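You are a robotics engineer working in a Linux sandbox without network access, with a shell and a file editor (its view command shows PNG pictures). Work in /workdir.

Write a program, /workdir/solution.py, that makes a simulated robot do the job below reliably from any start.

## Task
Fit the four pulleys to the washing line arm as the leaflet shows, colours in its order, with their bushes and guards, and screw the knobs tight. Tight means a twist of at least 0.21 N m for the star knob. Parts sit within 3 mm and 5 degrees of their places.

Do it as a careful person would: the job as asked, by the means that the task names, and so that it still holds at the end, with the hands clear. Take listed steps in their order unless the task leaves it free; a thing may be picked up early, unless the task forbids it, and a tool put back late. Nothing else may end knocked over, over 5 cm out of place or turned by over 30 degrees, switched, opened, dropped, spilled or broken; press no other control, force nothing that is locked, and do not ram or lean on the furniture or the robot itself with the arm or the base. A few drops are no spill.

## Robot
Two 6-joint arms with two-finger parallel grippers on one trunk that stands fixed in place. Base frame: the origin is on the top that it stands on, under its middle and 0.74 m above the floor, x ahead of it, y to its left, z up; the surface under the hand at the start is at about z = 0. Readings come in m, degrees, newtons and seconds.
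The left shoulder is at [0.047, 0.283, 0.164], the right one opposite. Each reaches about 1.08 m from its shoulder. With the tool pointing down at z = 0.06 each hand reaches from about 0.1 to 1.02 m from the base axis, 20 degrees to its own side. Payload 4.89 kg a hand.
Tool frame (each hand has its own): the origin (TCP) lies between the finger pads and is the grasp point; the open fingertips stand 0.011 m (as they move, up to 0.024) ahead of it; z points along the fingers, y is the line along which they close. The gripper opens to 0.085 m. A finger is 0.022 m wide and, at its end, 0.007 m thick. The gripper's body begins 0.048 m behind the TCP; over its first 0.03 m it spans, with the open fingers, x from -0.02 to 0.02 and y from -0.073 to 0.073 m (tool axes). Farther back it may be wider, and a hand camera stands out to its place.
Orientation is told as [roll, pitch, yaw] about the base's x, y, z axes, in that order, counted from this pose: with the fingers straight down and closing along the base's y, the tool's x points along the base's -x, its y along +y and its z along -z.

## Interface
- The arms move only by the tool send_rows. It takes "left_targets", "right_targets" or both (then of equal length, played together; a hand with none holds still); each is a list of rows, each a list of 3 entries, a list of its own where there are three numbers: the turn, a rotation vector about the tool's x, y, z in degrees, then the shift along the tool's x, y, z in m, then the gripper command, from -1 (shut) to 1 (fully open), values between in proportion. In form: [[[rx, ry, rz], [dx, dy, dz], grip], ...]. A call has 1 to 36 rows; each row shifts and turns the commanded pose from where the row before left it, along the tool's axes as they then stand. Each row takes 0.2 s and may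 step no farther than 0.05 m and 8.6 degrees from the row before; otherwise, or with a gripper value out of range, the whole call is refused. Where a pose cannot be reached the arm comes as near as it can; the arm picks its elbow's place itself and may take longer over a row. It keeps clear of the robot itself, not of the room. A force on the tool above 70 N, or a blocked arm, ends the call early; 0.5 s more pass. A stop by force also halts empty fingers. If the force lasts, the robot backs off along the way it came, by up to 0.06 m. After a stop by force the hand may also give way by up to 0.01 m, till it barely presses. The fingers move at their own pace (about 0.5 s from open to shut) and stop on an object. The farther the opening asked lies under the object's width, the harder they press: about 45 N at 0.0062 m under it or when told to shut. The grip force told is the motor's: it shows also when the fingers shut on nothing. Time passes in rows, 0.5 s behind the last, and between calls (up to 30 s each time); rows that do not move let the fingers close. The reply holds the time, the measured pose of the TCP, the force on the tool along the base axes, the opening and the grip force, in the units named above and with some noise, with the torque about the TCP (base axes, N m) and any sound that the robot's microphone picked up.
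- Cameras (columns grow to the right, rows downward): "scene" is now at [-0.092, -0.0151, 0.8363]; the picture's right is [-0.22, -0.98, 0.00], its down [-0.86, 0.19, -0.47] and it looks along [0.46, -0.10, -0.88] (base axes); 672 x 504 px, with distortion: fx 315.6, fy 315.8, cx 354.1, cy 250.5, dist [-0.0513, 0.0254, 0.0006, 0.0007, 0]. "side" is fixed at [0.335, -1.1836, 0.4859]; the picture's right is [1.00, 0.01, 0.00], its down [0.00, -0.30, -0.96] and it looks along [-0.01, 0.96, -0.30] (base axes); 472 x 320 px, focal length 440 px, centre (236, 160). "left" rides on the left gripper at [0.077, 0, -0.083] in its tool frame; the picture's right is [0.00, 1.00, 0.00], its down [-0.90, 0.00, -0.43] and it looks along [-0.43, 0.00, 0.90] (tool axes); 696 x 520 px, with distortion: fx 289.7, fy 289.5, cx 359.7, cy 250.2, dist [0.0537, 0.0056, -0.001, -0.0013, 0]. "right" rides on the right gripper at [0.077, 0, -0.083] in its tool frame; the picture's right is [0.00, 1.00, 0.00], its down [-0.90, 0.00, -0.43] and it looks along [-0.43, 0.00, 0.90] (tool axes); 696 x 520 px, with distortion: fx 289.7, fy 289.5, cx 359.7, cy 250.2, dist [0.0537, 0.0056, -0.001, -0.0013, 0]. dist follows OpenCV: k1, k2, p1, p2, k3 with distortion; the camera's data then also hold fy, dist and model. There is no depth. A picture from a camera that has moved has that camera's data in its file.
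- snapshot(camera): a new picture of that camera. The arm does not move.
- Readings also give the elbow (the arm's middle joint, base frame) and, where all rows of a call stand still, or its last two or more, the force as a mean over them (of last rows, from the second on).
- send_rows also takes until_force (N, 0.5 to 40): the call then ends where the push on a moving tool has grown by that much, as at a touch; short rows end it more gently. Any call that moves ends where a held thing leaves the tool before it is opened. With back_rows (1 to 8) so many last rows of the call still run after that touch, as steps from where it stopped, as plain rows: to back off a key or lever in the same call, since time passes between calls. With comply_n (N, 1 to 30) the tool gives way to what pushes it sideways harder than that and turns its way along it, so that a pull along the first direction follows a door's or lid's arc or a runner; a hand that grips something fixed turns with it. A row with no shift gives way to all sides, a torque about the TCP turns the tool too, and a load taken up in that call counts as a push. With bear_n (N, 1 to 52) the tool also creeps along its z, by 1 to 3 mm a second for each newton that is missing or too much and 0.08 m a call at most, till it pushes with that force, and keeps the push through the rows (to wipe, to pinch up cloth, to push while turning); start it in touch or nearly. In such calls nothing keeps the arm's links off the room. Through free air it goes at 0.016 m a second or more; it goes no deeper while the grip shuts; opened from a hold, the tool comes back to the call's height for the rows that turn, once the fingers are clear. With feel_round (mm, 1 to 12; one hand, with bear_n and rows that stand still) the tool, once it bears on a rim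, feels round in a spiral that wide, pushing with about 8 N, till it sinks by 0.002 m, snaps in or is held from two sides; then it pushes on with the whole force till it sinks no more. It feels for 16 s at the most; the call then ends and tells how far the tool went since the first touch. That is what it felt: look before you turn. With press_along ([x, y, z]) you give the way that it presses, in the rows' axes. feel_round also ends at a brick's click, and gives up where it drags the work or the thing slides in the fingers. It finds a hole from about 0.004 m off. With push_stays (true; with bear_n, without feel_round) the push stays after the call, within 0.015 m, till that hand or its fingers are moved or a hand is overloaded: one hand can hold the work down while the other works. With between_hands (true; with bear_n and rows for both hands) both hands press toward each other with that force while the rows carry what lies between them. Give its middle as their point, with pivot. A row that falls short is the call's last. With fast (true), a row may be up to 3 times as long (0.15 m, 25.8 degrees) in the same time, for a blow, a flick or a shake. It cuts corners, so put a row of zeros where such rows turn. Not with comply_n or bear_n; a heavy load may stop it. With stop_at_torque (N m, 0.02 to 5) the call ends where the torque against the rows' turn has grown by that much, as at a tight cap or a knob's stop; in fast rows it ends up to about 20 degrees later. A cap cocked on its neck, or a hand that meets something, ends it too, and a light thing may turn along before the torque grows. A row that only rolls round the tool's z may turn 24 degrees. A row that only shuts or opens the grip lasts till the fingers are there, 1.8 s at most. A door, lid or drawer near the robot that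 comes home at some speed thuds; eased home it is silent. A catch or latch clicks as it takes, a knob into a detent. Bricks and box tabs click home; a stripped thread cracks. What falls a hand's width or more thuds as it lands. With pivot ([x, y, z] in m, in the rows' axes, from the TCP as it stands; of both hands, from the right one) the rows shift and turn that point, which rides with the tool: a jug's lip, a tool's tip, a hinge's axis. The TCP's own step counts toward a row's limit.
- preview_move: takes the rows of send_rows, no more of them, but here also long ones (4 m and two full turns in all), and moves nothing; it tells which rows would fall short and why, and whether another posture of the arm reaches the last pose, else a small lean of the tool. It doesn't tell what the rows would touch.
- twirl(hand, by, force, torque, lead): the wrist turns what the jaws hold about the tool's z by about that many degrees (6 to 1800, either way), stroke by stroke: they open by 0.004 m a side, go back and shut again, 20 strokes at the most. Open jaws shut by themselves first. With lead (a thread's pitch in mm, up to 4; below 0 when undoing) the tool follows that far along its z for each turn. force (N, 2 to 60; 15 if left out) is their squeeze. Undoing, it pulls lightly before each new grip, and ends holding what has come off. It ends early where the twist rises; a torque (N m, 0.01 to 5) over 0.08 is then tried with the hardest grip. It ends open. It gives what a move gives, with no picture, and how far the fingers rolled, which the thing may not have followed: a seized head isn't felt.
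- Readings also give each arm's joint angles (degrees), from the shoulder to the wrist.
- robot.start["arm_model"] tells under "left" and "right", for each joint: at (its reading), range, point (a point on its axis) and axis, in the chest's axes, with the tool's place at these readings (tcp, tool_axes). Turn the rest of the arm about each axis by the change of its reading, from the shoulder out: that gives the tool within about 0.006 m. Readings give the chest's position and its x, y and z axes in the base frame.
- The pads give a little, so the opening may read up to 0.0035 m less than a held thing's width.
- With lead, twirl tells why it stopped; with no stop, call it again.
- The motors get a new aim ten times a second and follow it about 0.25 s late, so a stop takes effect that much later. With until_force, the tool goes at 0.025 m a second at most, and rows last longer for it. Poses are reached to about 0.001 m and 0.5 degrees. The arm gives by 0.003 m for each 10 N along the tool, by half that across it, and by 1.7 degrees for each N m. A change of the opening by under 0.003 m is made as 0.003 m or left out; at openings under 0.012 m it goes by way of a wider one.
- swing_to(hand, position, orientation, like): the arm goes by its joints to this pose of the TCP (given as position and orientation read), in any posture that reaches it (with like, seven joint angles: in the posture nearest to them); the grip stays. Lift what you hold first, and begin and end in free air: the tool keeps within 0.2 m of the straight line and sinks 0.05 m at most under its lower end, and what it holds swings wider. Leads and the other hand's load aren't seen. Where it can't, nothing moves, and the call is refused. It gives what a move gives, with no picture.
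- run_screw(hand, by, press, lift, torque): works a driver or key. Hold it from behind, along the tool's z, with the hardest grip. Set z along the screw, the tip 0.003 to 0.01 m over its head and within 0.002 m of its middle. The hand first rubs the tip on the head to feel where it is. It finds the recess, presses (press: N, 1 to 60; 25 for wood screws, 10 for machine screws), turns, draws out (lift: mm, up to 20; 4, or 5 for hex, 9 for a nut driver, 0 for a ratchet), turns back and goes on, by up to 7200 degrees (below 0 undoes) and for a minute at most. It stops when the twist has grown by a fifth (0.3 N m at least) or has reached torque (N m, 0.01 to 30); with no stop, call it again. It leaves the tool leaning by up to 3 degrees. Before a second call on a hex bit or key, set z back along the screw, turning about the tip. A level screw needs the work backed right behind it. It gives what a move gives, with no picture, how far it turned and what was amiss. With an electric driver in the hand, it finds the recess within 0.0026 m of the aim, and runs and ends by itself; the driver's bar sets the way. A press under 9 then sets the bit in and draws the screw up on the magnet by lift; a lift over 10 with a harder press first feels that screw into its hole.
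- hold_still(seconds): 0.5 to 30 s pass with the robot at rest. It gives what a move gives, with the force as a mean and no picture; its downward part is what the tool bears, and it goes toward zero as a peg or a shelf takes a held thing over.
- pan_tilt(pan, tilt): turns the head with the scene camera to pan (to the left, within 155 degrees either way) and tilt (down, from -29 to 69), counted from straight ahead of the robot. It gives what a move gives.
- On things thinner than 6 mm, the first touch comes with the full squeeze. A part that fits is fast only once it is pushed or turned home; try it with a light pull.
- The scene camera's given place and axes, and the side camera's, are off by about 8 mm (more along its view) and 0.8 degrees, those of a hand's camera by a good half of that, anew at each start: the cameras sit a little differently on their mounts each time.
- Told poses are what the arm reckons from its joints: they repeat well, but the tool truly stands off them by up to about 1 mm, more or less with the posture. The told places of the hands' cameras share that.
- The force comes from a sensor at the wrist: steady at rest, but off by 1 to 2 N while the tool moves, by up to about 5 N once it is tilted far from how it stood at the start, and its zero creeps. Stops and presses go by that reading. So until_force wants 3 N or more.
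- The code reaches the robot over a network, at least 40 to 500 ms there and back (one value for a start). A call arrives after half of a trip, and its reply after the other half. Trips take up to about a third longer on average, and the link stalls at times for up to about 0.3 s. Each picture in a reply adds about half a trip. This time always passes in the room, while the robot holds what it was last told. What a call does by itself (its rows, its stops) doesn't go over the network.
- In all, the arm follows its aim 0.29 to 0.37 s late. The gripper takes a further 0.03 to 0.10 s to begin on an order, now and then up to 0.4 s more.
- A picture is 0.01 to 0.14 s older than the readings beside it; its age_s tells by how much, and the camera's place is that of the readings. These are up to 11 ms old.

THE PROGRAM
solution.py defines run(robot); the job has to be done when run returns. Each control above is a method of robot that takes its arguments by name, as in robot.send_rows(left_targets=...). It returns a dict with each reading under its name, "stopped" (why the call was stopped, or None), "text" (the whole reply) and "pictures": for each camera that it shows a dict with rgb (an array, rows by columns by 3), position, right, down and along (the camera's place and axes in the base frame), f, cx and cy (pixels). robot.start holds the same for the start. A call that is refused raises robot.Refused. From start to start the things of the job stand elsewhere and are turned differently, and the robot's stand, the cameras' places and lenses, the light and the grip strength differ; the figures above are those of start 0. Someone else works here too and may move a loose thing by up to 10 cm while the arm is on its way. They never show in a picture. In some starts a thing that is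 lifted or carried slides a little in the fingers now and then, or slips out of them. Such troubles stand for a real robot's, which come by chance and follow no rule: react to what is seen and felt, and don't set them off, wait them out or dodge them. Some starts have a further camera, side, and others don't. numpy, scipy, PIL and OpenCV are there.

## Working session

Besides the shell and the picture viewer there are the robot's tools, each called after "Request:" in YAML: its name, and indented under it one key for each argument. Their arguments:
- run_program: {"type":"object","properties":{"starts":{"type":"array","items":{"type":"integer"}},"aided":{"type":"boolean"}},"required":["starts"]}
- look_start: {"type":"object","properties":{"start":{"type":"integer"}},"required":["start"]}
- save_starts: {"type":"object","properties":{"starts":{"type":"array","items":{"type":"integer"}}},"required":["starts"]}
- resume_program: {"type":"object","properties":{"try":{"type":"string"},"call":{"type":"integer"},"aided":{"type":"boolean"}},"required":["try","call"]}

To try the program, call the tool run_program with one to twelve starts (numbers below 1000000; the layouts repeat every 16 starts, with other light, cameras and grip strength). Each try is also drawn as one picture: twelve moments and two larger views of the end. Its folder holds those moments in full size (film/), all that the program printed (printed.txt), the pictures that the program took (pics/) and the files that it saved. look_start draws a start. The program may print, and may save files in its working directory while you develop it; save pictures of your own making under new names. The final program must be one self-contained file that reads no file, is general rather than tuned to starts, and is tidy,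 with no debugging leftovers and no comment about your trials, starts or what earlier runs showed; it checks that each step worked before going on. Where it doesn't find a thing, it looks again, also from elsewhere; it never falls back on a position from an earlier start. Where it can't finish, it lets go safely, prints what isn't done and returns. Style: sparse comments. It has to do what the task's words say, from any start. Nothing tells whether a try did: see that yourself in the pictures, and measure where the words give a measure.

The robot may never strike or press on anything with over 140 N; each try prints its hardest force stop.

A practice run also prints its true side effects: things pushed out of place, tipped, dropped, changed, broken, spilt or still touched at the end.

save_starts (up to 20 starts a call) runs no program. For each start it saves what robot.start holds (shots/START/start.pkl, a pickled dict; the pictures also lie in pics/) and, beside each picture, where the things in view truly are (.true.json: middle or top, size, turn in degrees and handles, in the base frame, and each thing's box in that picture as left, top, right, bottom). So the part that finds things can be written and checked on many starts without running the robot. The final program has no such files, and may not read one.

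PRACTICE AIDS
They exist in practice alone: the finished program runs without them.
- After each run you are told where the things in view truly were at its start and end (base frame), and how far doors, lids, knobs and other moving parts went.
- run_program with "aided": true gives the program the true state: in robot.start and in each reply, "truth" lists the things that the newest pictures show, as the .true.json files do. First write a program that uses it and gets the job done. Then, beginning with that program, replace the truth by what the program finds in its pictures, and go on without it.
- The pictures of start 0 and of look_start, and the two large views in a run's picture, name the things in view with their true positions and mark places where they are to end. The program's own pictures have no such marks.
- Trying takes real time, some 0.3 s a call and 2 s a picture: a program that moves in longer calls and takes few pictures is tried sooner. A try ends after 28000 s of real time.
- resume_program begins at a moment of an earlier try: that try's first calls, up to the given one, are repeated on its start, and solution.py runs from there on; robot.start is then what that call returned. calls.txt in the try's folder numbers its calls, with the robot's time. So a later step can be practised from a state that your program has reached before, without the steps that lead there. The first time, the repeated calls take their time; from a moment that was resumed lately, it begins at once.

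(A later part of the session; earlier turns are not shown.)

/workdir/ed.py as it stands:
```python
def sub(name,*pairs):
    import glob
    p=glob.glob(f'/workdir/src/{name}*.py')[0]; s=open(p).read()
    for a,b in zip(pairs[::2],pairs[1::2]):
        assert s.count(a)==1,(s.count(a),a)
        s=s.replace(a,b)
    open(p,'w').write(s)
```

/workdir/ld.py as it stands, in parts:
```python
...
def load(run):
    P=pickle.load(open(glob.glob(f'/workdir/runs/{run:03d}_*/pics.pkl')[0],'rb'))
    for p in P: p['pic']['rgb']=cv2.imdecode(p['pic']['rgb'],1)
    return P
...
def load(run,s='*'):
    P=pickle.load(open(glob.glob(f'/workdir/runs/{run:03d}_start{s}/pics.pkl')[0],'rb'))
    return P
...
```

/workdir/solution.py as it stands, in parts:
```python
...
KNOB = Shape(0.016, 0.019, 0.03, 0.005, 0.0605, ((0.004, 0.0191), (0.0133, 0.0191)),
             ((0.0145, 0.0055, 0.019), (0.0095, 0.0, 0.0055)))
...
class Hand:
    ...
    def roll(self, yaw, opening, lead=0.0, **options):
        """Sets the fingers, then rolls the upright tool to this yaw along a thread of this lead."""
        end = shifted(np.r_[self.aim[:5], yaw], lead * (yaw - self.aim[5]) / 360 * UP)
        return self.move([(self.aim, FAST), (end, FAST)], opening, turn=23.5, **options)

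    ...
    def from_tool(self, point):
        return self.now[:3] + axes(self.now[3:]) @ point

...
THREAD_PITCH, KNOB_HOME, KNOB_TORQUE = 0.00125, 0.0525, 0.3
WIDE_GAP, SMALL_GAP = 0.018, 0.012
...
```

```bash
cd /workdir && cat src/b2_measure.py src/d_room.py
```

```text
def leaflet_point(leaflet, right, up):
    """A point on the sheet, counted from the middle of its lower edge."""
    back = heading(leaflet[1])
    slope = back * np.sin(LEAFLET_LEAN) + UP * np.cos(LEAFLET_LEAN)
    return at(leaflet[0], 0.01) + np.multiply.outer(right, np.cross(back, UP)) + np.multiply.outer(up, slope)


def read_colours(view, leaflet):
    """The colours of the row of pulleys drawn in step 3, from the wall plate on."""
    res = 0.0005
    img, shown = view.sample(leaflet_point(leaflet, *np.meshgrid(np.arange(-0.04, 0.14, res), np.arange(0.14, 0.235, res))))
    if shown.mean() < 0.3:
        return None
    t = tones(cv2.GaussianBlur(img, (0, 0), 1.5))
    _, rg, gb = np.moveaxis(t - np.median(t[shown], axis=0), -1, 0)
    inks = {"red": (rg > 0.3) & (gb < 0.25), "green": (rg < -0.2) & (gb > -0.1),
            "blue": (gb < -0.18) & (rg < -0.05), "yellow": (gb > 0.35) & (abs(rg - 0.15) < 0.25)}
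    blobs = []
    for name, ink in inks.items():
        wide = cv2.morphologyEx((ink & shown).astype(np.uint8), cv2.MORPH_CLOSE, np.ones((5, 5), np.uint8))
        wide = cv2.morphologyEx(wide, cv2.MORPH_OPEN, np.ones((7, 13), np.uint8))  # drops the arrows
        blobs.append([(*(c * res), name) for c in cv2.connectedComponentsWithStats(wide)[3][1:]])
    best, order = 0.004, None
    for row in map(sorted, itertools.product(*blobs)):
        steps = np.diff([b[:2] for b in row], axis=0)
        uneven = abs(steps - steps.mean(0)).max()
        if 0.012 < steps[:, 0].mean() < 0.027 and abs(steps[:, 1].mean()) < 0.008 and uneven < best:
            best, order = uneven, [b[2] for b in row]
    return order


# ---------------------------------------------------------------- measuring

SURE_FIT = 0.4


def grain_matches(views, centre, res, search):
    """Rays to the same bits of wood grain in pairs of views."""
    half, shape = 15, (int(0.44 / res), int(0.6 / res))
    corner = centre - res * np.array(shape) / 2
    grain, usable = [], []
    for view in views:
        img, shown = view.plan(corner, shape, 0.0, res)
        t = tones(cv2.GaussianBlur(img, (0, 0), 0.8))
        wood = (materials(t, wood_tone(t, shown))["wood"] & shown).astype(np.float32)
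        grain.append(t[..., 0] - cv2.GaussianBlur(t[..., 0], (0, 0), 3))
        usable.append(cv2.blur(wood, (2 * half + 11,) * 2) > 0.995)
    edge, matches = half + search, []
    for a, b in itertools.combinations(range(len(views)), 2):
        rows = []
        both = (usable[a] & usable[b])[edge:-edge:half + 5, edge:-edge:half + 5]
        for i, j in edge + (half + 5) * np.argwhere(both):
            m = cv2.matchTemplate(grain[b][i - edge:i + edge + 1, j - edge:j + edge + 1],
                                  grain[a][i - half:i + half + 1, j - half:j + half + 1], cv2.TM_CCOEFF_NORMED)
            k, l = np.unravel_index(m.argmax(), m.shape)
            if m[k, l] > 0.5 and 0 < min(k, l) and max(k, l) < 2 * search:
                cuts = np.array([m[k - 1:k + 2, l], m[k, l - 1:l + 2]])
                moved = np.array([k, l]) - search + vertex(*cuts.T)
                sharp = np.maximum(cuts @ [-1, 2, -1], 1e-6)
                rows.append([i, j, i + moved[0], j + moved[1], *np.sqrt(sharp / sharp.max())])
        if rows:
            rows = np.array(rows)
            spots = [np.c_[corner + res * rows[:, c:c + 2], np.zeros(len(rows))] for c in (0, 2)]
            matches.append((views[a], views[a].rays(views[a].project(spots[0])),
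                            views[b], views[b].rays(views[b].project(spots[1])), rows[:, 4:]))
    return matches


def calibrate(views, centre):
    """How a hand camera truly sits on its mount, or None."""
    def misfit(mount):
        for view in views:
            view.remount(mount)
        gaps = [((a.land(ra, 0) - b.land(rb, 0))[:, :2] * weight).ravel() for a, ra, b, rb, weight in matches]
        return np.concatenate(gaps + [0.03 * mount]) * 1000

    mount = np.zeros(6)
    for view in views:
        view.remount(mount)
    for res, search, scales in ((0.0012, 24, (5, 1)), (0.0008, 5, (0.5, 0.2))):
        matches = grain_matches(views, centre, res, search)
        if len(matches) < len(views):
            return None
        for scale in scales:
            mount = least_squares(misfit, mount, loss="cauchy", f_scale=scale, x_scale=0.005).x
    left = abs(misfit(mount))
    return mount if len(left) > 200 and np.median(left) < 0.35 else None


def stud_map(view, corner, shape, res):
    """For each place, how much the picture looks as if a stud stood there."""
    i, j = np.indices(shape)
    across = np.dstack([view.p[1] - corner[1] - res * j, corner[0] + res * i - view.p[0]])
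    far = np.linalg.norm(across, axis=2) + 1e-9
    across /= far[..., None]
    sides = np.zeros((2,) + shape)
    for band in np.linspace(BAR_TOP + 0.002, STUD_TOP - 0.004, 12).reshape(3, 4):
        plans = [view.plan(corner, shape, z, res) for z in band]
        mean = cv2.GaussianBlur(np.mean([np.log(img + 12) for img, _ in plans], axis=0), (0, 0), 0.8)
        gx, gy = np.gradient(mean, axis=(0, 1))
        edge = np.linalg.norm(gx * across[..., :1] + gy * across[..., 1:], axis=2)
        other = np.linalg.norm(gy * across[..., :1] - gx * across[..., 1:], axis=2)
        edge = (edge ** 2 / (edge ** 2 + 9 * other ** 2 + 0.03 ** 2) * np.all([s for _, s in plans], axis=0)).astype(np.float32)
        for side, r in zip(sides, (-STUD_RADIUS / res, STUD_RADIUS / res)):
            side += cv2.remap(edge, (j + r * across[..., 1]).astype(np.float32),
                              (i + r * across[..., 0]).astype(np.float32), cv2.INTER_LINEAR) / 3
    return sides.min(0) * (far > 0.04)


def stud_bearing(view, xy):
    """The direction across the line of sight, and how far along it the stud lies from xy."""
    across = np.cross(UP, unit(at(xy, 0) - at(view.p, 0)))
    u, z = np.linspace(-0.007, 0.007, 71), np.linspace(BAR_TOP + 0.003, STUD_TOP - 0.005, 60)
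    img, shown = view.sample(at(xy, 0) + u[None, :, None] * across + z[:, None, None] * UP)
    if not shown.all() or not 0.04 < apart(view.p, xy) < 0.2:
        return None
    smooth = cv2.GaussianBlur(np.log(img + 12), (0, 0), sigmaX=1, sigmaY=3)
    edge = np.sqrt(np.linalg.norm(np.gradient(smooth, axis=1), axis=2)).mean(0)
    peaks = [first + edge[first:first + 17].argmax() for first in (8, 46)]
    low, high = [u[k] + (u[1] - u[0]) * np.clip(vertex(*edge[k - 1:k + 2]), -1, 1) for k in peaks]
    return (across[:2], (low + high) / 2) if abs(high - low - 2 * STUD_RADIUS) < 0.0009 else None


def find_studs(views, centre, angle):
    """The places of the four studs near a rough place and angle of the bar, or None."""
    res = 0.0006
    half = abs(heading(angle + np.pi / 2)[:2]) * (STUD_STEPS[0] + 0.012) + 0.045
    corner, shape = centre - half, tuple((2 * half / res).astype(int))
    votes = cv2.dilate(sum(stud_map(v, corner, shape, res) for v in views).astype(np.float32), np.ones((3, 3), np.uint8))
    best, studs = 0.0, None
    for turn in angle + np.radians(np.arange(-5, 5.1, 0.25)):
        row = np.outer(STUD_STEPS, heading(turn + np.pi / 2)[:2])
        total = sum(np.sqrt(cv2.warpAffine(votes, np.array([[1, 0, -d[1]], [0, 1, -d[0]]]), shape[::-1])) for d in row / res)
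        if total.max() > best:
            best, studs = total.max(), corner + res * np.array(np.unravel_index(total.argmax(), shape)) + row
    if studs is None:
        return None
    for stud in list(studs) * 2:
        seen = [b for b in (stud_bearing(v, stud) for v in views) if b]
        if len(seen) < 2 or np.linalg.svd(np.array([b[0] for b in seen]))[1][1] < 0.35:
            return None
        across, off = map(np.array, zip(*seen))
        stud += least_squares(lambda d: across @ d - 1000 * off, [0, 0], loss="soft_l1", f_scale=0.1).x / 1000
    spacing = np.linalg.norm(np.diff(studs, axis=0), axis=1)
    straight = abs(np.diff(studs, 2, axis=0)).max() < 0.002
    return studs if straight and abs(spacing - STUD_PITCH).max() < 0.0015 else None


def plate_first(views, studs):
    """The studs in order from the wall plate."""
    def plate_share(row):
        out = at(unit(row[0] - row[-1]), 0)
        side, z = np.meshgrid(np.r_[-0.038:-0.025:6j, 0.025:0.038:6j], np.linspace(0.03, 0.07, 12))
        points = at(row[0], 0) + 0.078 * out + side[..., None] * np.cross(UP, out) + z[..., None] * UP
        pale = []
        for view in views:
            img, shown = view.sample(points)
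            pale.extend(materials(tones(img), wood_in(view))["guard"][shown])
        return np.mean(pale) if pale else 0.5

    return max((studs, studs[::-1]), key=plate_share)


class RingFit:
    """Scores poses of a round part by the edges that a picture shows along its rings."""

    def __init__(self, view, shape):
        self.view, self.shape = view, shape
        gv, gu = np.gradient(cv2.GaussianBlur(np.sqrt(view.rgb), (0, 0), 0.9), axis=(0, 1))
        uu, vv, uv = (gu * gu).sum(2), (gv * gv).sum(2), (gu * gv).sum(2)
        power = uu + vv + 1e-9
        self.field = np.dstack([uu - vv, 2 * uv]) / (power + 0.3 * np.sqrt(power))[..., None]

    def rings(self, feet, axis):
        """Scores by ring and by place of the part's foot."""
        feet = np.atleast_2d(feet)
        e1 = unit(np.cross(axis, [0.53, 0.85, 0.01]))
        turn = heading(np.linspace(0, 2 * np.pi, 48, endpoint=False))
        circle = turn[:, :1] * e1 + turn[:, 1:2] * np.cross(axis, e1)
        scores = []
        for radius, height in self.shape.rings:
            uv = self.view.project(feet[:, None] + height * axis + radius * circle)
            du, dv = np.moveaxis(np.roll(uv, 1, 1) - np.roll(uv, -1, 1), -1, 0)
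            f = [map_coordinates(self.field[..., c], [uv[..., 1], uv[..., 0]], order=1) for c in (0, 1)]
            scores.append(((f[0] * (dv * dv - du * du) - 2 * f[1] * du * dv) / (du * du + dv * dv + 1e-12)).mean(1))
        return np.array(scores)

    def score(self, feet, axis=UP):
        return self.rings(feet, axis).mean(0)

    def stands(self, foot):
        rings = self.rings(foot, UP)
        return rings.mean() > SURE_FIT and rings[1:].min() > 0.6 * SURE_FIT

    def slide(self, foot, reach, axis=UP):
        """The best place at the same height within reach, and its score."""
        for span, n in ((reach, int(reach / 0.0005)), (0.0005, 5)):
            x, y = np.mgrid[-n:n + 1, -n:n + 1].reshape(2, -1) * span / n
            feet = foot + np.c_[x, y, 0 * x]
            scores = self.score(feet, axis)
            foot = feet[scores.argmax()]
        return foot, float(scores.max())

    def rise(self, xy, lowest, highest):
        """The best place on a stud between two heights, and the score of its outer ring."""
        across = np.cross(UP, unit(at(xy, 0) - at(self.view.p, 0)))
        feet = np.array([at(xy, z) + d * across for z in np.arange(lowest, highest, 0.0003) for d in np.linspace(-0.0015, 0.0015, 11)])
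        rings = self.rings(feet, UP)
        best = (rings.mean(0) + rings[-1]).argmax()
        return feet[best], float(rings[-1, best])

    def swing(self, foot, R):
        """Foot, swing (degrees) and score of a part between fingers with axes R, held as it was taken or not."""
        def axis(angle):
            return R @ (np.sin(np.radians(angle)), 0, -np.cos(np.radians(angle)))

        def slid(angle, shifts):
            feet = foot + self.shape.height * 0.7 * (axis(0) - axis(angle)) + shifts @ R.T
            found, score = self.slide(feet[self.score(feet, axis(angle)).argmax()], 0.0005, axis(angle))
            return found, angle, score - 0.04 * (angle != 0)

        steady, score = self.slide(foot, 0.0015, axis(0))
        grid = np.mgrid[-0.008:0.008:33j, -0.0012:0.0012:7j, -0.003:0.014:18j]
        straight = slid(0, grid.reshape(3, -1).T)
        level = grid[:, :, 3].reshape(3, -1).T + (straight[0] - foot) @ R * (0, 1, 0)
        swung = [slid(angle, level) for angle in range(-28, 29, 4) if angle]
        return max([(steady, 0, score + 0.06), straight] + swung, key=lambda fit: fit[2])


class Silhouette:
    """Scores poses of a part near a point by the patch that its colours cover in a picture."""

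    def __init__(self, view, name, middle, room):
        self.shape, self.eye = SHAPES[name], view.p - middle
        self.res = (self.shape.radius + 0.024) / 50
        across = unit(np.cross(self.eye, view.R[:, 1]))
        self.plane = np.array([across, np.cross(unit(self.eye), across)])
        points = middle + self.res * np.dstack(np.mgrid[-50:51, -50:51]) @ self.plane
        self.rays = points - view.p
        img, shown = view.sample(points)
        masks = materials(tones(img), wood_in(view))
        fixed, self.signs = room.backdrop(view.p, self.rays) & shown, []
        for material in (name, "bush" if self.shape is KNOB else name):  # a knob's collar is brass
            mask = closed(masks[material], 0.004 / self.res)
            alike = fixed * mask[fixed].sum() / max(fixed.sum(), 1)
            self.signs.append((shown * (mask * (2 - alike) - 1)).astype(np.float32))

    def cover(self, axis):
        """For each drum of the part, the rays that meet it first."""
        h, dh = self.eye @ axis, self.rays @ axis + 1e-12
        q, dq = self.eye - h * axis, self.rays - dh[..., None] * axis
        pace = (dq * dq).sum(-1) + 1e-12
        nearest = -(dq @ q) / pace
        entries = []
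        for radius, *ends in self.shape.drums:
            half = np.sqrt(np.maximum((radius ** 2 - q @ q) / pace + nearest ** 2, 0))
            a, b = [(end - self.shape.height / 2 - h) / dh for end in ends]
            enter, leave = np.maximum(nearest - half, np.minimum(a, b)), np.minimum(nearest + half, np.maximum(a, b))
            entries.append(np.where(enter < leave, enter, np.inf))
        return [(entry == np.min(entries, axis=0)) & (entry < np.inf) for entry in entries]

    def scores(self, ways, shifts):
        """Scores by direction of the axis and by shift of the middle."""
        seen = (shifts @ self.plane.T) / (1 - shifts @ self.eye / (self.eye @ self.eye))[:, None]
        i, j = (50 + seen.T[:, None] / self.res).astype(np.float32)
        maps = (sum(cv2.filter2D(sign, -1, patch.astype(np.float32), borderType=cv2.BORDER_CONSTANT)
                    for sign, patch in zip(self.signs, self.cover(axis))) for axis in ways)
        return np.array([cv2.remap(m, j, i, cv2.INTER_CUBIC)[0] for m in maps]) * (self.res / self.shape.radius) ** 2 / np.pi


def find_attitude(views, part, room):
    """Foot, axis and score of a part that may lie any way up, on the table or on something else."""
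    shape, middle, axis = part.shape, at(part.xy, 0.012), UP
    propped = room.distance(middle, parts=[p for p in room.loose if p is not part]) < 0.5 * shape.radius + 0.01
    for reach, raised, count, spread in ((0.02, 0.016, 200, 180), (0.004, 0, 3000, 24)):
        z = np.linspace(-1, 1, count)[:, None]
        ways = np.sqrt(1 - z * z) * heading(2.39996 * np.arange(count)) + z * UP
        ways = ways[ways @ axis >= np.cos(np.radians(spread))]
        shifts = reach * np.mgrid[-1:1:21j, -1:1:21j, -1:1:21j].reshape(3, -1).T + raised * UP
        scores = np.mean([Silhouette(view, part.name, middle, room).scores(ways, shifts) for view in views], axis=0)
        lift = middle[2] + shifts[:, 2] - np.array([[shape.rest(w) + shape.height / 2 * w[2]] for w in ways])
        likely = 0.005 * ways[:, 2:] - 20 * (abs(lift.clip(None, 0.004 if propped else 1)) - 0.001).clip(0)
        way, shift = np.unravel_index((scores + likely).argmax(), scores.shape)
        middle, axis = middle + shifts[shift], ways[way]
    fits = [RingFit(view, shape) for view in views]

    def rings(foot, axis):
        return np.mean([fit.rings(fit.slide(foot, 0.003, axis)[0], axis) for fit in fits], axis=0)[1:].min()

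    foot, score = middle - shape.height / 2 * axis, scores[way, shift]
    level = at(middle, lift[way, shift] if lift[way, shift] > 0.004 else 0)
    if axis[2] > -0.5 and rings(level, UP) > SURE_FIT:
        return level, UP, score
    if shape is GUARD and axis[2] > 0.5 and rings(foot, axis) < 0.5 * SURE_FIT:  # the same outline, but no boss on top
        return foot + shape.drums[0][2] * axis, -axis, score
    return (level, UP, score) if axis[2] > 0.985 else (foot, axis, score)


def lobe_angle(view, foot):
    """The direction of one of a knob's six lobes, in degrees."""
    away = np.arctan2(foot[1] - view.p[1], foot[0] - view.p[0])
    angles = away + np.radians(np.arange(-90, 90, 2.0))
    img, _ = view.sample(foot + 0.0175 * UP + np.linspace(0.0138, 0.016, 6)[:, None, None] * heading(angles))
    dark = -tones(img)[..., 0].mean(0)
    return np.degrees(np.angle(np.sum((dark - dark.mean()) * np.exp(6j * angles)))) / 6


def seen_standing(view, part, reach=0.008):
    """Whether the picture shows the part upright near its place, which is then corrected."""
    fit = RingFit(view, part.shape)
    foot, _ = fit.slide(part.foot, reach)
    if not fit.stands(foot):
        return False
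    part.place(foot)
    part.score, part.lobe = 1.0, lobe_angle(view, foot) if part.shape is KNOB else None
    return True


# ---------------------------------------------------------------- keeping clear

UPPER_ARM, FOREARM, WRIST_OFFSET, WRIST_LINK, TOOL_LENGTH = 0.425, 0.392, 0.134, 0.1, 0.242
CARRY_HEIGHT, TRAVEL_MARGIN = 0.135, 0.015
TABLE_HALF, BASE_KEEP_OUT = 0.6, 0.096
HAND_BALLS = np.array([  # tool x, y, z and radius
    [0.086, -0.033, -0.104, 0.024], [0.086, 0.0, -0.104, 0.024], [0.086, 0.033, -0.104, 0.024],
    [0.055, 0.0, -0.12, 0.02], [-0.042, 0.0, -0.107, 0.024], [0.0, -0.045, -0.085, 0.026], [0.0, 0.0, -0.07, 0.024],
    [0.0, 0.045, -0.085, 0.026], [0.0, 0.0, -0.125, 0.044], [0.0, 0.0, -0.165, 0.044], [0.0, 0.0, -0.205, 0.046],
    [0.0, 0.0, -0.255, 0.055]])
FINGER_BALLS = np.array([  # the same, counted from the inner edge of a fingertip
    [-0.007, 0.0035, -0.004, 0.005], [0.0, 0.0035, -0.004, 0.005], [0.007, 0.0035, -0.004, 0.005],
    [-0.005, 0.003, -0.015, 0.007], [0.005, 0.003, -0.015, 0.007], [0.0, 0.002, -0.03, 0.013], [0.0, 0.014, -0.055, 0.02]])
MOVING_BALLS = len(HAND_BALLS) + 2 * len(FINGER_BALLS) + 1


def arm_balls(base, poses, width):
    """The arm as balls (centres by pose, radii), and how far it keeps from its limits and from itself."""
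    poses = np.atleast_2d(poses)
    R, side = axes(poses[:, 3:]), np.sign(base[1])
    finger = FINGER_BALLS + [0, width / 2, tip_reach(width), 0]
    tool = np.r_[finger, finger * [1, -1, 1, 1], HAND_BALLS]
    wrist = poses[:, :3] - TOOL_LENGTH * R[..., 2]
    dx, dy, _ = (wrist - base).T
    turn = np.arctan2(dy, dx) + side * np.arcsin(np.minimum(1, WRIST_OFFSET / np.hypot(dx, dy)))
    ahead, left = heading(turn), heading(turn + np.pi / 2)
    link = np.cross(R[..., 2], left)
    upright = np.linalg.norm(link, axis=1)
    link /= upright[:, None] + 1e-9
    inward = -side * WRIST_OFFSET * left
    end = wrist - WRIST_LINK * link - inward
    out, up = ((end - base) * ahead).sum(1), end[:, 2] - base[2]
    span = np.hypot(out, up)
    fold = (UPPER_ARM ** 2 + span ** 2 - FOREARM ** 2) / (2 * UPPER_ARM * span)
    lift = (np.arctan2(up, out) + np.arccos(fold.clip(-1, 1)))[:, None]
    elbow = base + UPPER_ARM * (np.cos(lift) * ahead + np.sin(lift) * UP)
    links = np.concatenate([[end + inward], np.linspace(end, elbow, 6), np.linspace(elbow, base, 7) + inward])
    centres = np.concatenate([poses[:, None, :3] + tool[:, :3] @ R.swapaxes(1, 2), links.swapaxes(0, 1)], 1)
    radii = np.r_[tool[:, 3], 0.06, 0.06, [0.05] * 4, 0.08, 0.08, [0.06] * 5, 0.08]

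    own = np.linalg.norm(centres[:, :MOVING_BALLS, None] - centres[:, None, -7:], axis=3)
    own = (own - radii[:MOVING_BALLS, None] - radii[-7:]).min((1, 2))
    rough = np.radians(poses[:, 5]) - turn
    roll = np.arctan2(-(link * R[..., 1]).sum(1), -(link * R[..., 0]).sum(1))
    roll += 2 * np.pi * np.round((rough - roll) / (2 * np.pi))
    slack = [0.5 * own, span - 0.16, 0.79 - span, np.hypot(dx, dy) - 0.17, 0.2 * (upright - 0.4), 0.3 * (2.98 - abs(roll))]
    return centres, radii, np.min(slack, axis=0)


def duration(a, b):
    """Rows that it takes from one pose to another."""
    return max(np.linalg.norm((b - a)[:3]) / FAST, abs(b - a)[3:].sum() / 8)


class Room:
    """What is known to stand on and round the table."""

    def __init__(self, hands):
        self.hands = hands
        self.studs = self.leaflet = None
        self.left_wall = 0.85
        self.loose = []
        self.stacks = [[] for _ in range(4)]

    def fixtures(self):
        """Upright cylinders (x, y, radius, top) and boxes (middle, half size, axes)."""
        posts = [(0, 0, 0.056, 0.04), (0, 0, 0.046, 0.09)]
        for hand in self.hands:
            posts += [(*hand.base[:2], 0.076, 0.05), (*hand.base[:2], 0.066, 0.24)]
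        for stud, stack in zip(self.studs, self.stacks):
            posts += [(*stud, STUD_RADIUS, STUD_TOP)]
            posts += [(*stud, s.radius, s.seat + s.height) for s in map(SHAPES.get, stack)]
        out = at(unit(self.studs[0] - self.studs[-1]), 0)
        along = np.c_[out, np.cross(UP, out), UP]
        sheet = Rot.from_euler("yz", [LEAFLET_LEAN, self.leaflet[1]]).as_matrix()
        boxes = [((-0.025, 0, 0.102), (0.097, 0.027, 0.013), np.eye(3)),
                 ((-0.095, 0, 0.5), (0.022, 0.022, 0.4), Rot.from_euler("y", -0.2).as_matrix()),
                 (at(self.studs.mean(0), 0), (0.21, 0.017, BAR_TOP), along),
                 (at(self.studs[0], 0) + 0.079 * out, (0.003, 0.045, 0.081), along),
                 (at(self.studs[0], 0) + 0.066 * out, (0.012, 0.003, 0.05), along),
                 (leaflet_point(self.leaflet, 0, LEAFLET_HEIGHT / 2) + 0.05 * sheet[:, 0],
                  (0.055, LEAFLET_WIDTH / 2 + 0.005, LEAFLET_HEIGHT / 2 + 0.005), sheet)]
        return posts, boxes

    def distance(self, points, arms=(), parts=()):
        """From each point to the nearest fixture, or to one of these arms (hand, pose) or loose parts."""
        posts, boxes = self.fixtures()
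        x, y, radius, top = np.array(posts + [(*p.xy, p.shape.radius + 0.001, p.top) for p in parts]).T
        side, above = np.hypot(points[..., :1] - x, points[..., 1:2] - y) - radius, points[..., 2:] - top
        gaps = [(np.hypot(side.clip(0), above.clip(0)) + np.maximum(side, above).clip(None, 0)).min(-1)]
        for middle, half, R in boxes:
            over = abs((points - middle) @ R) - half
            gaps.append(np.linalg.norm(over.clip(0), axis=-1) + over.max(-1).clip(None, 0))
        for hand, q in arms:
            centres, radii, _ = arm_balls(hand.base, q, FULL_OPEN)
            gaps.append((np.linalg.norm(points[..., None, :] - centres[0, radii > 0.01], axis=-1) - radii[radii > 0.01]).min(-1))
        return np.min(gaps + [self.left_wall - points[..., 1], self.leaflet[0][0] + 0.23 - points[..., 0]], axis=0)

    def clearance(self, hand, poses, width, but=None, laden=False):
        """For each pose, the least gap round the arm while the other is parked; the part named by but doesn't count."""
        centres, radii, slack = arm_balls(hand.base, poses, width)
        centres, radii = centres[:, :-2], radii[:-2]  # the shoulder sits on its base
        if laden:
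            centres, radii = np.concatenate([centres, np.atleast_2d(poses)[:, None, :3]], 1), np.r_[radii, 0.034]
        others = [(h, h.parked) for h in self.hands if h is not hand]
        gaps = self.distance(centres, others, [p for p in self.loose if p is not but]) - radii
        over_table = (centres[..., 2] - radii)[:, radii > 0.015]
        tips = centres[:, radii < 0.01, :2]
        off_bases = [np.linalg.norm(tips - h.base[:2], axis=2).min(1) - BASE_KEEP_OUT for h in self.hands]
        return np.min([slack, gaps.min(1), over_table.min(1)] + off_bases, axis=0)

    def on_table(self, xy):
        return -0.04 < xy[0] < self.leaflet[0][0] + 0.15 and abs(xy[1] - self.studs[:, 1].mean()) < TABLE_HALF

    def spots(self, low, high, step):
        """A grid of points just over the table, counted from the middle of the bar."""
        grid = np.mgrid[low[0]:high[0]:step, low[1]:high[1]:step, 0.01:0.02]
        return at(self.studs.mean(0), 0) + grid.reshape(3, -1).T

    def shows(self, view, xy, over=0.0, radius=0.012):
        """Whether nothing higher than over hides this spot of the table from the camera."""
        spots = at(xy, 0.01) + radius * heading(np.arange(4) * np.pi / 2)
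        sight = np.linspace(at(xy, 0.01), view.p, 80)
        arms = [(h, h.now) for h in self.hands if np.linalg.norm(h.now[:3] - view.p) > 0.15]
        return view.sample(spots[None])[1].all() and self.distance(sight[(over < sight[:, 2]) & (sight[:, 2] < 0.7)], arms).min() > 0.002

    def backdrop(self, eye, rays):
        """Which rays of a grid meet a fixture on their last stretch to the table."""
        few = rays[::4, ::4]
        points = eye + few * np.divide.outer(np.linspace(0, 0.07, 24) - eye[2], few[..., 2:].clip(None, -1e-3))
        return cv2.resize(self.distance(points).min(0), rays.shape[1::-1]) < 0.002

    def routes(self, hand, goal):
        """Yields lists of poses that lead the hand to the goal through free air, the quickest first."""
        def gaps(poses):
            return self.clearance(hand, poses, max(hand.width, hand.opening), laden=hand.holds())

        def free(a, b):
            return gaps(np.linspace(a, b, int(2 * duration(a, b)) + 2)).min() > margin

        start = hand.aim
        margin = min(TRAVEL_MARGIN, gaps([start, goal]).min() - 0.002)
        if free(start, goal):
            yield [goal]
        random = np.random.default_rng(0)
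        vias = start + (goal - start) * random.uniform(-0.3, 1.3, (120, 4)).clip(0, 1)[:, [0, 0, 1, 2, 2, 3]]
        vias[:, :3] += random.uniform((-0.15, -0.15, 0), (0.3, 0.15, 0.2), (120, 3)) * random.uniform(0.2, 1, (120, 1))
        vias = vias[gaps(vias) > margin]
        ways = itertools.product([v for v in vias if free(start, v)], [v for v in vias if free(v, goal)])
        used = set()
        for a, b in sorted(ways, key=lambda w: duration(start, w[0]) + duration(*w) + duration(w[1], goal))[:400]:
            if used.isdisjoint([tuple(a), tuple(b)]) and free(a, b):
                used.update([tuple(a), tuple(b)])
                yield [a, b, goal]
```

```bash
cd /workdir && ls runs | tail -12; d=$(ls -d runs/016*81*); grep -n -i "above\|70 N\|force" $d/log.txt | grep -v "until_force\|'force': 20" | head -5; n=$(grep -n -i "above\|70 N" $d/log.txt | head -1 | cut -d: -f1); sed -n "$((n-26)),$((n+6))p" $d/log.txt | cut -c1-230
```

```text
015_start68
015_start70
015_start71
015_start72
015_start76
015_start79
016_start80
016_start81
016_start86
016_start88
016_start89
016_start90
645:  #451 1056s send_ r {'stop_at_torque': 0.08} [305.6, -179.6, 79.1] [-0.1, 0.1, -57.0] F [-1.8, 0.2, -0.3] Mz 0.08 w31.7 20.6 {'stopped': 'row 11: the force on the tool passed its limit at 70 N (the readings are from after the stop)', 'stops so far': '1, the hardest at 70 N'}
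647:  #453 1070s send_ r  [305.2, -179.6, 110.3] [-0.1, 0.2, -67.8] F [-0.2, 0.5, -0.8] Mz -0.02 w47.4 0.1 {'stops so far': '1, the hardest at 70 N'}
650:  #455 1072s send_ r  [305.5, -179.6, 134.9] [-0.1, 0.2, -67.8] F [-0.3, -0.4, -0.8] Mz 0.0 w47.4 0.0 {'stops so far': '1, the hardest at 70 N'}
654:  #456 1075s send_ r  [85.9, -88.7, 129.5] [-0.2, 24.8, -45.2] F [-0.7, -0.2, -2.5] Mz -0.06 w47.4 0.1 {'stops so far': '1, the hardest at 70 N'}
658:  #458 1084s send_ r  [77.3, -75.9, 73.1] [0.1, -35.1, 154.2] F [-0.7, -0.4, -1.9] Mz -0.06 w47.4 0.0 {'stops so far': '1, the hardest at 70 N'}
  #429 979s send_ r {'until_force': 6} [507.5, -44.8, 28.6] [-0.2, -0.1, -37.0] F [0.1, -0.3, -1.1] Mz -0.01 w46.7 0.1 
  #430 980s send_ r  [507.5, -44.8, 28.6] [-0.2, -0.1, -37.0] F [-0.2, -0.2, -1.1] Mz 0.0 w31.7 34.6 
  #431 983s send_ r  [506.4, -45.0, 135.5] [-0.2, -0.1, -37.0] F [-0.6, 0.3, -1.3] Mz -0.01 w31.7 35.1 
 = take True
  #432 985s send_ r  [305.7, -178.6, 135.4] [-0.1, -0.2, -0.2] F [0.4, 0.1, -1.0] Mz -0.01 w31.7 34.5 
  #433 pic 114 right
 = swing ([305.8 -178.5 106.8], 0, 0.751)
> slip_on (knob, 2)
  #434 987s send_ r  [305.1, -179.4, 104.9] [-0.1, -0.2, -0.2] F [0.1, 0.7, -1.0] Mz 0.0 w31.7 34.0 
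  #435 988s send_ r  [305.3, -179.4, 99.2] [-0.1, -0.2, -0.2] F [-0.4, -0.3, -0.6] Mz -0.01 w31.7 34.8 
  #436 990s send_ r {'until_force': 10} [305.4, -179.4, 89.6] [-0.1, -0.2, -0.2] F [0.6, 0.1, -0.8] Mz -0.01 w31.7 34.7 {'stopped': 'row 5: touch'}
> screw ()
  #437 994s send_ r {'stop_at_torque': 0.08} [305.3, -179.5, 89.1] [-0.1, 0.0, -139.9] F [0.4, -0.1, -1.4] Mz 0.03 w31.7 20.9 
  #438 998s send_ r  [305.1, -179.5, 88.6] [0.0, 0.1, 160.1] F [0.5, 0.0, -0.8] Mz 0.01 w41.6 0.1 
  #439 1003s send_ r {'stop_at_torque': 0.08} [305.7, -179.3, 87.7] [0.0, 0.2, -139.8] F [0.0, 0.2, -0.9] Mz 0.02 w31.7 20.7 
  #440 1006s send_ r  [305.4, -179.6, 87.3] [0.3, 0.0, 160.2] F [-0.8, -0.6, -0.8] Mz 0.0 w41.6 0.1 
  #441 1011s send_ r {'stop_at_torque': 0.08} [305.5, -179.5, 86.2] [0.0, 0.0, -139.8] F [0.8, 0.3, -0.5] Mz 0.01 w31.7 20.3 
  #442 1015s send_ r  [305.4, -179.3, 85.8] [0.1, -0.1, 160.1] F [-0.1, -0.1, -0.6] Mz -0.01 w41.6 0.1 
  #443 1020s send_ r {'stop_at_torque': 0.08} [305.4, -179.6, 85.7] [0.1, 0.0, -140.0] F [0.3, 0.3, -0.6] Mz 0.02 w31.7 19.9 
  #444 1024s send_ r  [305.8, -179.6, 85.0] [0.0, 0.1, 160.1] F [-0.1, 0.1, -0.7] Mz -0.02 w41.6 0.2 
  #445 1029s send_ r {'stop_at_torque': 0.08} [305.7, -179.4, 84.3] [-0.1, 0.0, -140.0] F [0.5, 3.8, -0.1] Mz 0.01 w31.7 20.3 
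  #446 1033s send_ r  [305.4, -179.2, 83.6] [-0.1, 0.0, 160.3] F [-0.6, -0.1, -1.0] Mz -0.02 w41.6 0.1 
  #447 1039s send_ r {'stop_at_torque': 0.08} [305.4, -179.3, 82.9] [0.0, 0.1, -140.1] F [0.0, 0.3, 0.1] Mz 0.02 w31.7 20.2 
  #448 1043s send_ r  [305.3, -179.1, 82.4] [0.2, -0.1, 160.2] F [-0.1, 0.4, -0.3] Mz -0.01 w41.6 0.1 
  #449 1048s send_ r {'stop_at_torque': 0.08} [305.3, -179.6, 80.8] [-0.1, 0.1, -139.9] F [-0.5, -0.4, -0.3] Mz 0.03 w31.7 20.0 
  #450 1052s send_ r  [305.1, -179.4, 80.4] [0.2, -0.1, 160.3] F [-0.7, 0.3, -0.7] Mz -0.01 w42.2 0.1 
  #451 1056s send_ r {'stop_at_torque': 0.08} [305.6, -179.6, 79.1] [-0.1, 0.1, -57.0] F [-1.8, 0.2, -0.3] Mz 0.08 w31.7 20.6 {'stopped': 'row 11: the force on the tool passed its limit at 70 N (the readings are from after the sto
  #452 1068s twirl r {'by': 720, 'force': 20, 'torque': 0.3, 'lead': 1.25} [305.5, -179.6, 78.9] [-0.1, 0.2, -67.8] F [-0.2, 0.5, -0.5] Mz -0.01 w47.4 0.1 {'stopped': 'the twist at the wrist rose to the torque asked for', 'stops s
  #453 1070s send_ r  [305.2, -179.6, 110.3] [-0.1, 0.2, -67.8] F [-0.2, 0.5, -0.8] Mz -0.02 w47.4 0.1 {'stops so far': '1, the hardest at 70 N'}
  #454 pic 115 right
 = rise ([305.2 -179.3 53.3], 0.6646)
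  #455 1072s send_ r  [305.5, -179.6, 134.9] [-0.1, 0.2, -67.8] F [-0.3, -0.4, -0.8] Mz 0.0 w47.4 0.0 {'stops so far': '1, the hardest at 70 N'}
FIT knob 2 True
```

```bash
cd /workdir && python3 - <<'E'
from ed import sub
sub('e_','''        """Runs the held knob down its thread and tightens it."""
        hand = self.hand
        hand.load = None
''','''        """Runs the held knob down most of its thread with quick strokes, then tightens it by feel."""
        hand = self.hand
        height = min(hand.from_tool(hand.load.foot)[2], KNOB.seat)
        free_turn = 360 * (height - KNOB_HOME - 0.0015) / THREAD_PITCH
        hand.load = None
''','''            if not hand.roll(yaws.min(), KNOB.held - 0.003, THREAD_PITCH, stop_at_torque=0.08):
                break
            hand.roll(yaws.min() + np.ptp(yaws) // 60 * 60, KNOB.held + SMALL_GAP)
''','''            end = max(yaws.min(), hand.aim[5] - max(free_turn, 0))
            free_turn -= hand.aim[5] - end
            if not hand.roll(end, KNOB.held - 0.003, THREAD_PITCH, stop_at_torque=0.08) or free_turn < 60:
                break
            hand.roll(end + (yaws.max() - end) // 60 * 60, KNOB.held + SMALL_GAP)
''')
E
cat src/*.py dev.py > solution.py; python3 -c "import solution"; grep -n "truth" dev.py | cut -c1-160
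```

```text
16:                s.pics.append(dict(cam=c, pic=p, truth=rep.get('truth'), n=s.n, last={k: v for k, v in s.last.items() if k not in ('pictures', 'truth', 'text
20:            extra = {k: v for k, v in rep.items() if not k.startswith(('left', 'right', 'chest', 'head', 'stopped ')) and k not in ('text', 't', 'truth', 'pi
71:        T = spy.snapshot(camera='scene').get('truth') or []
```

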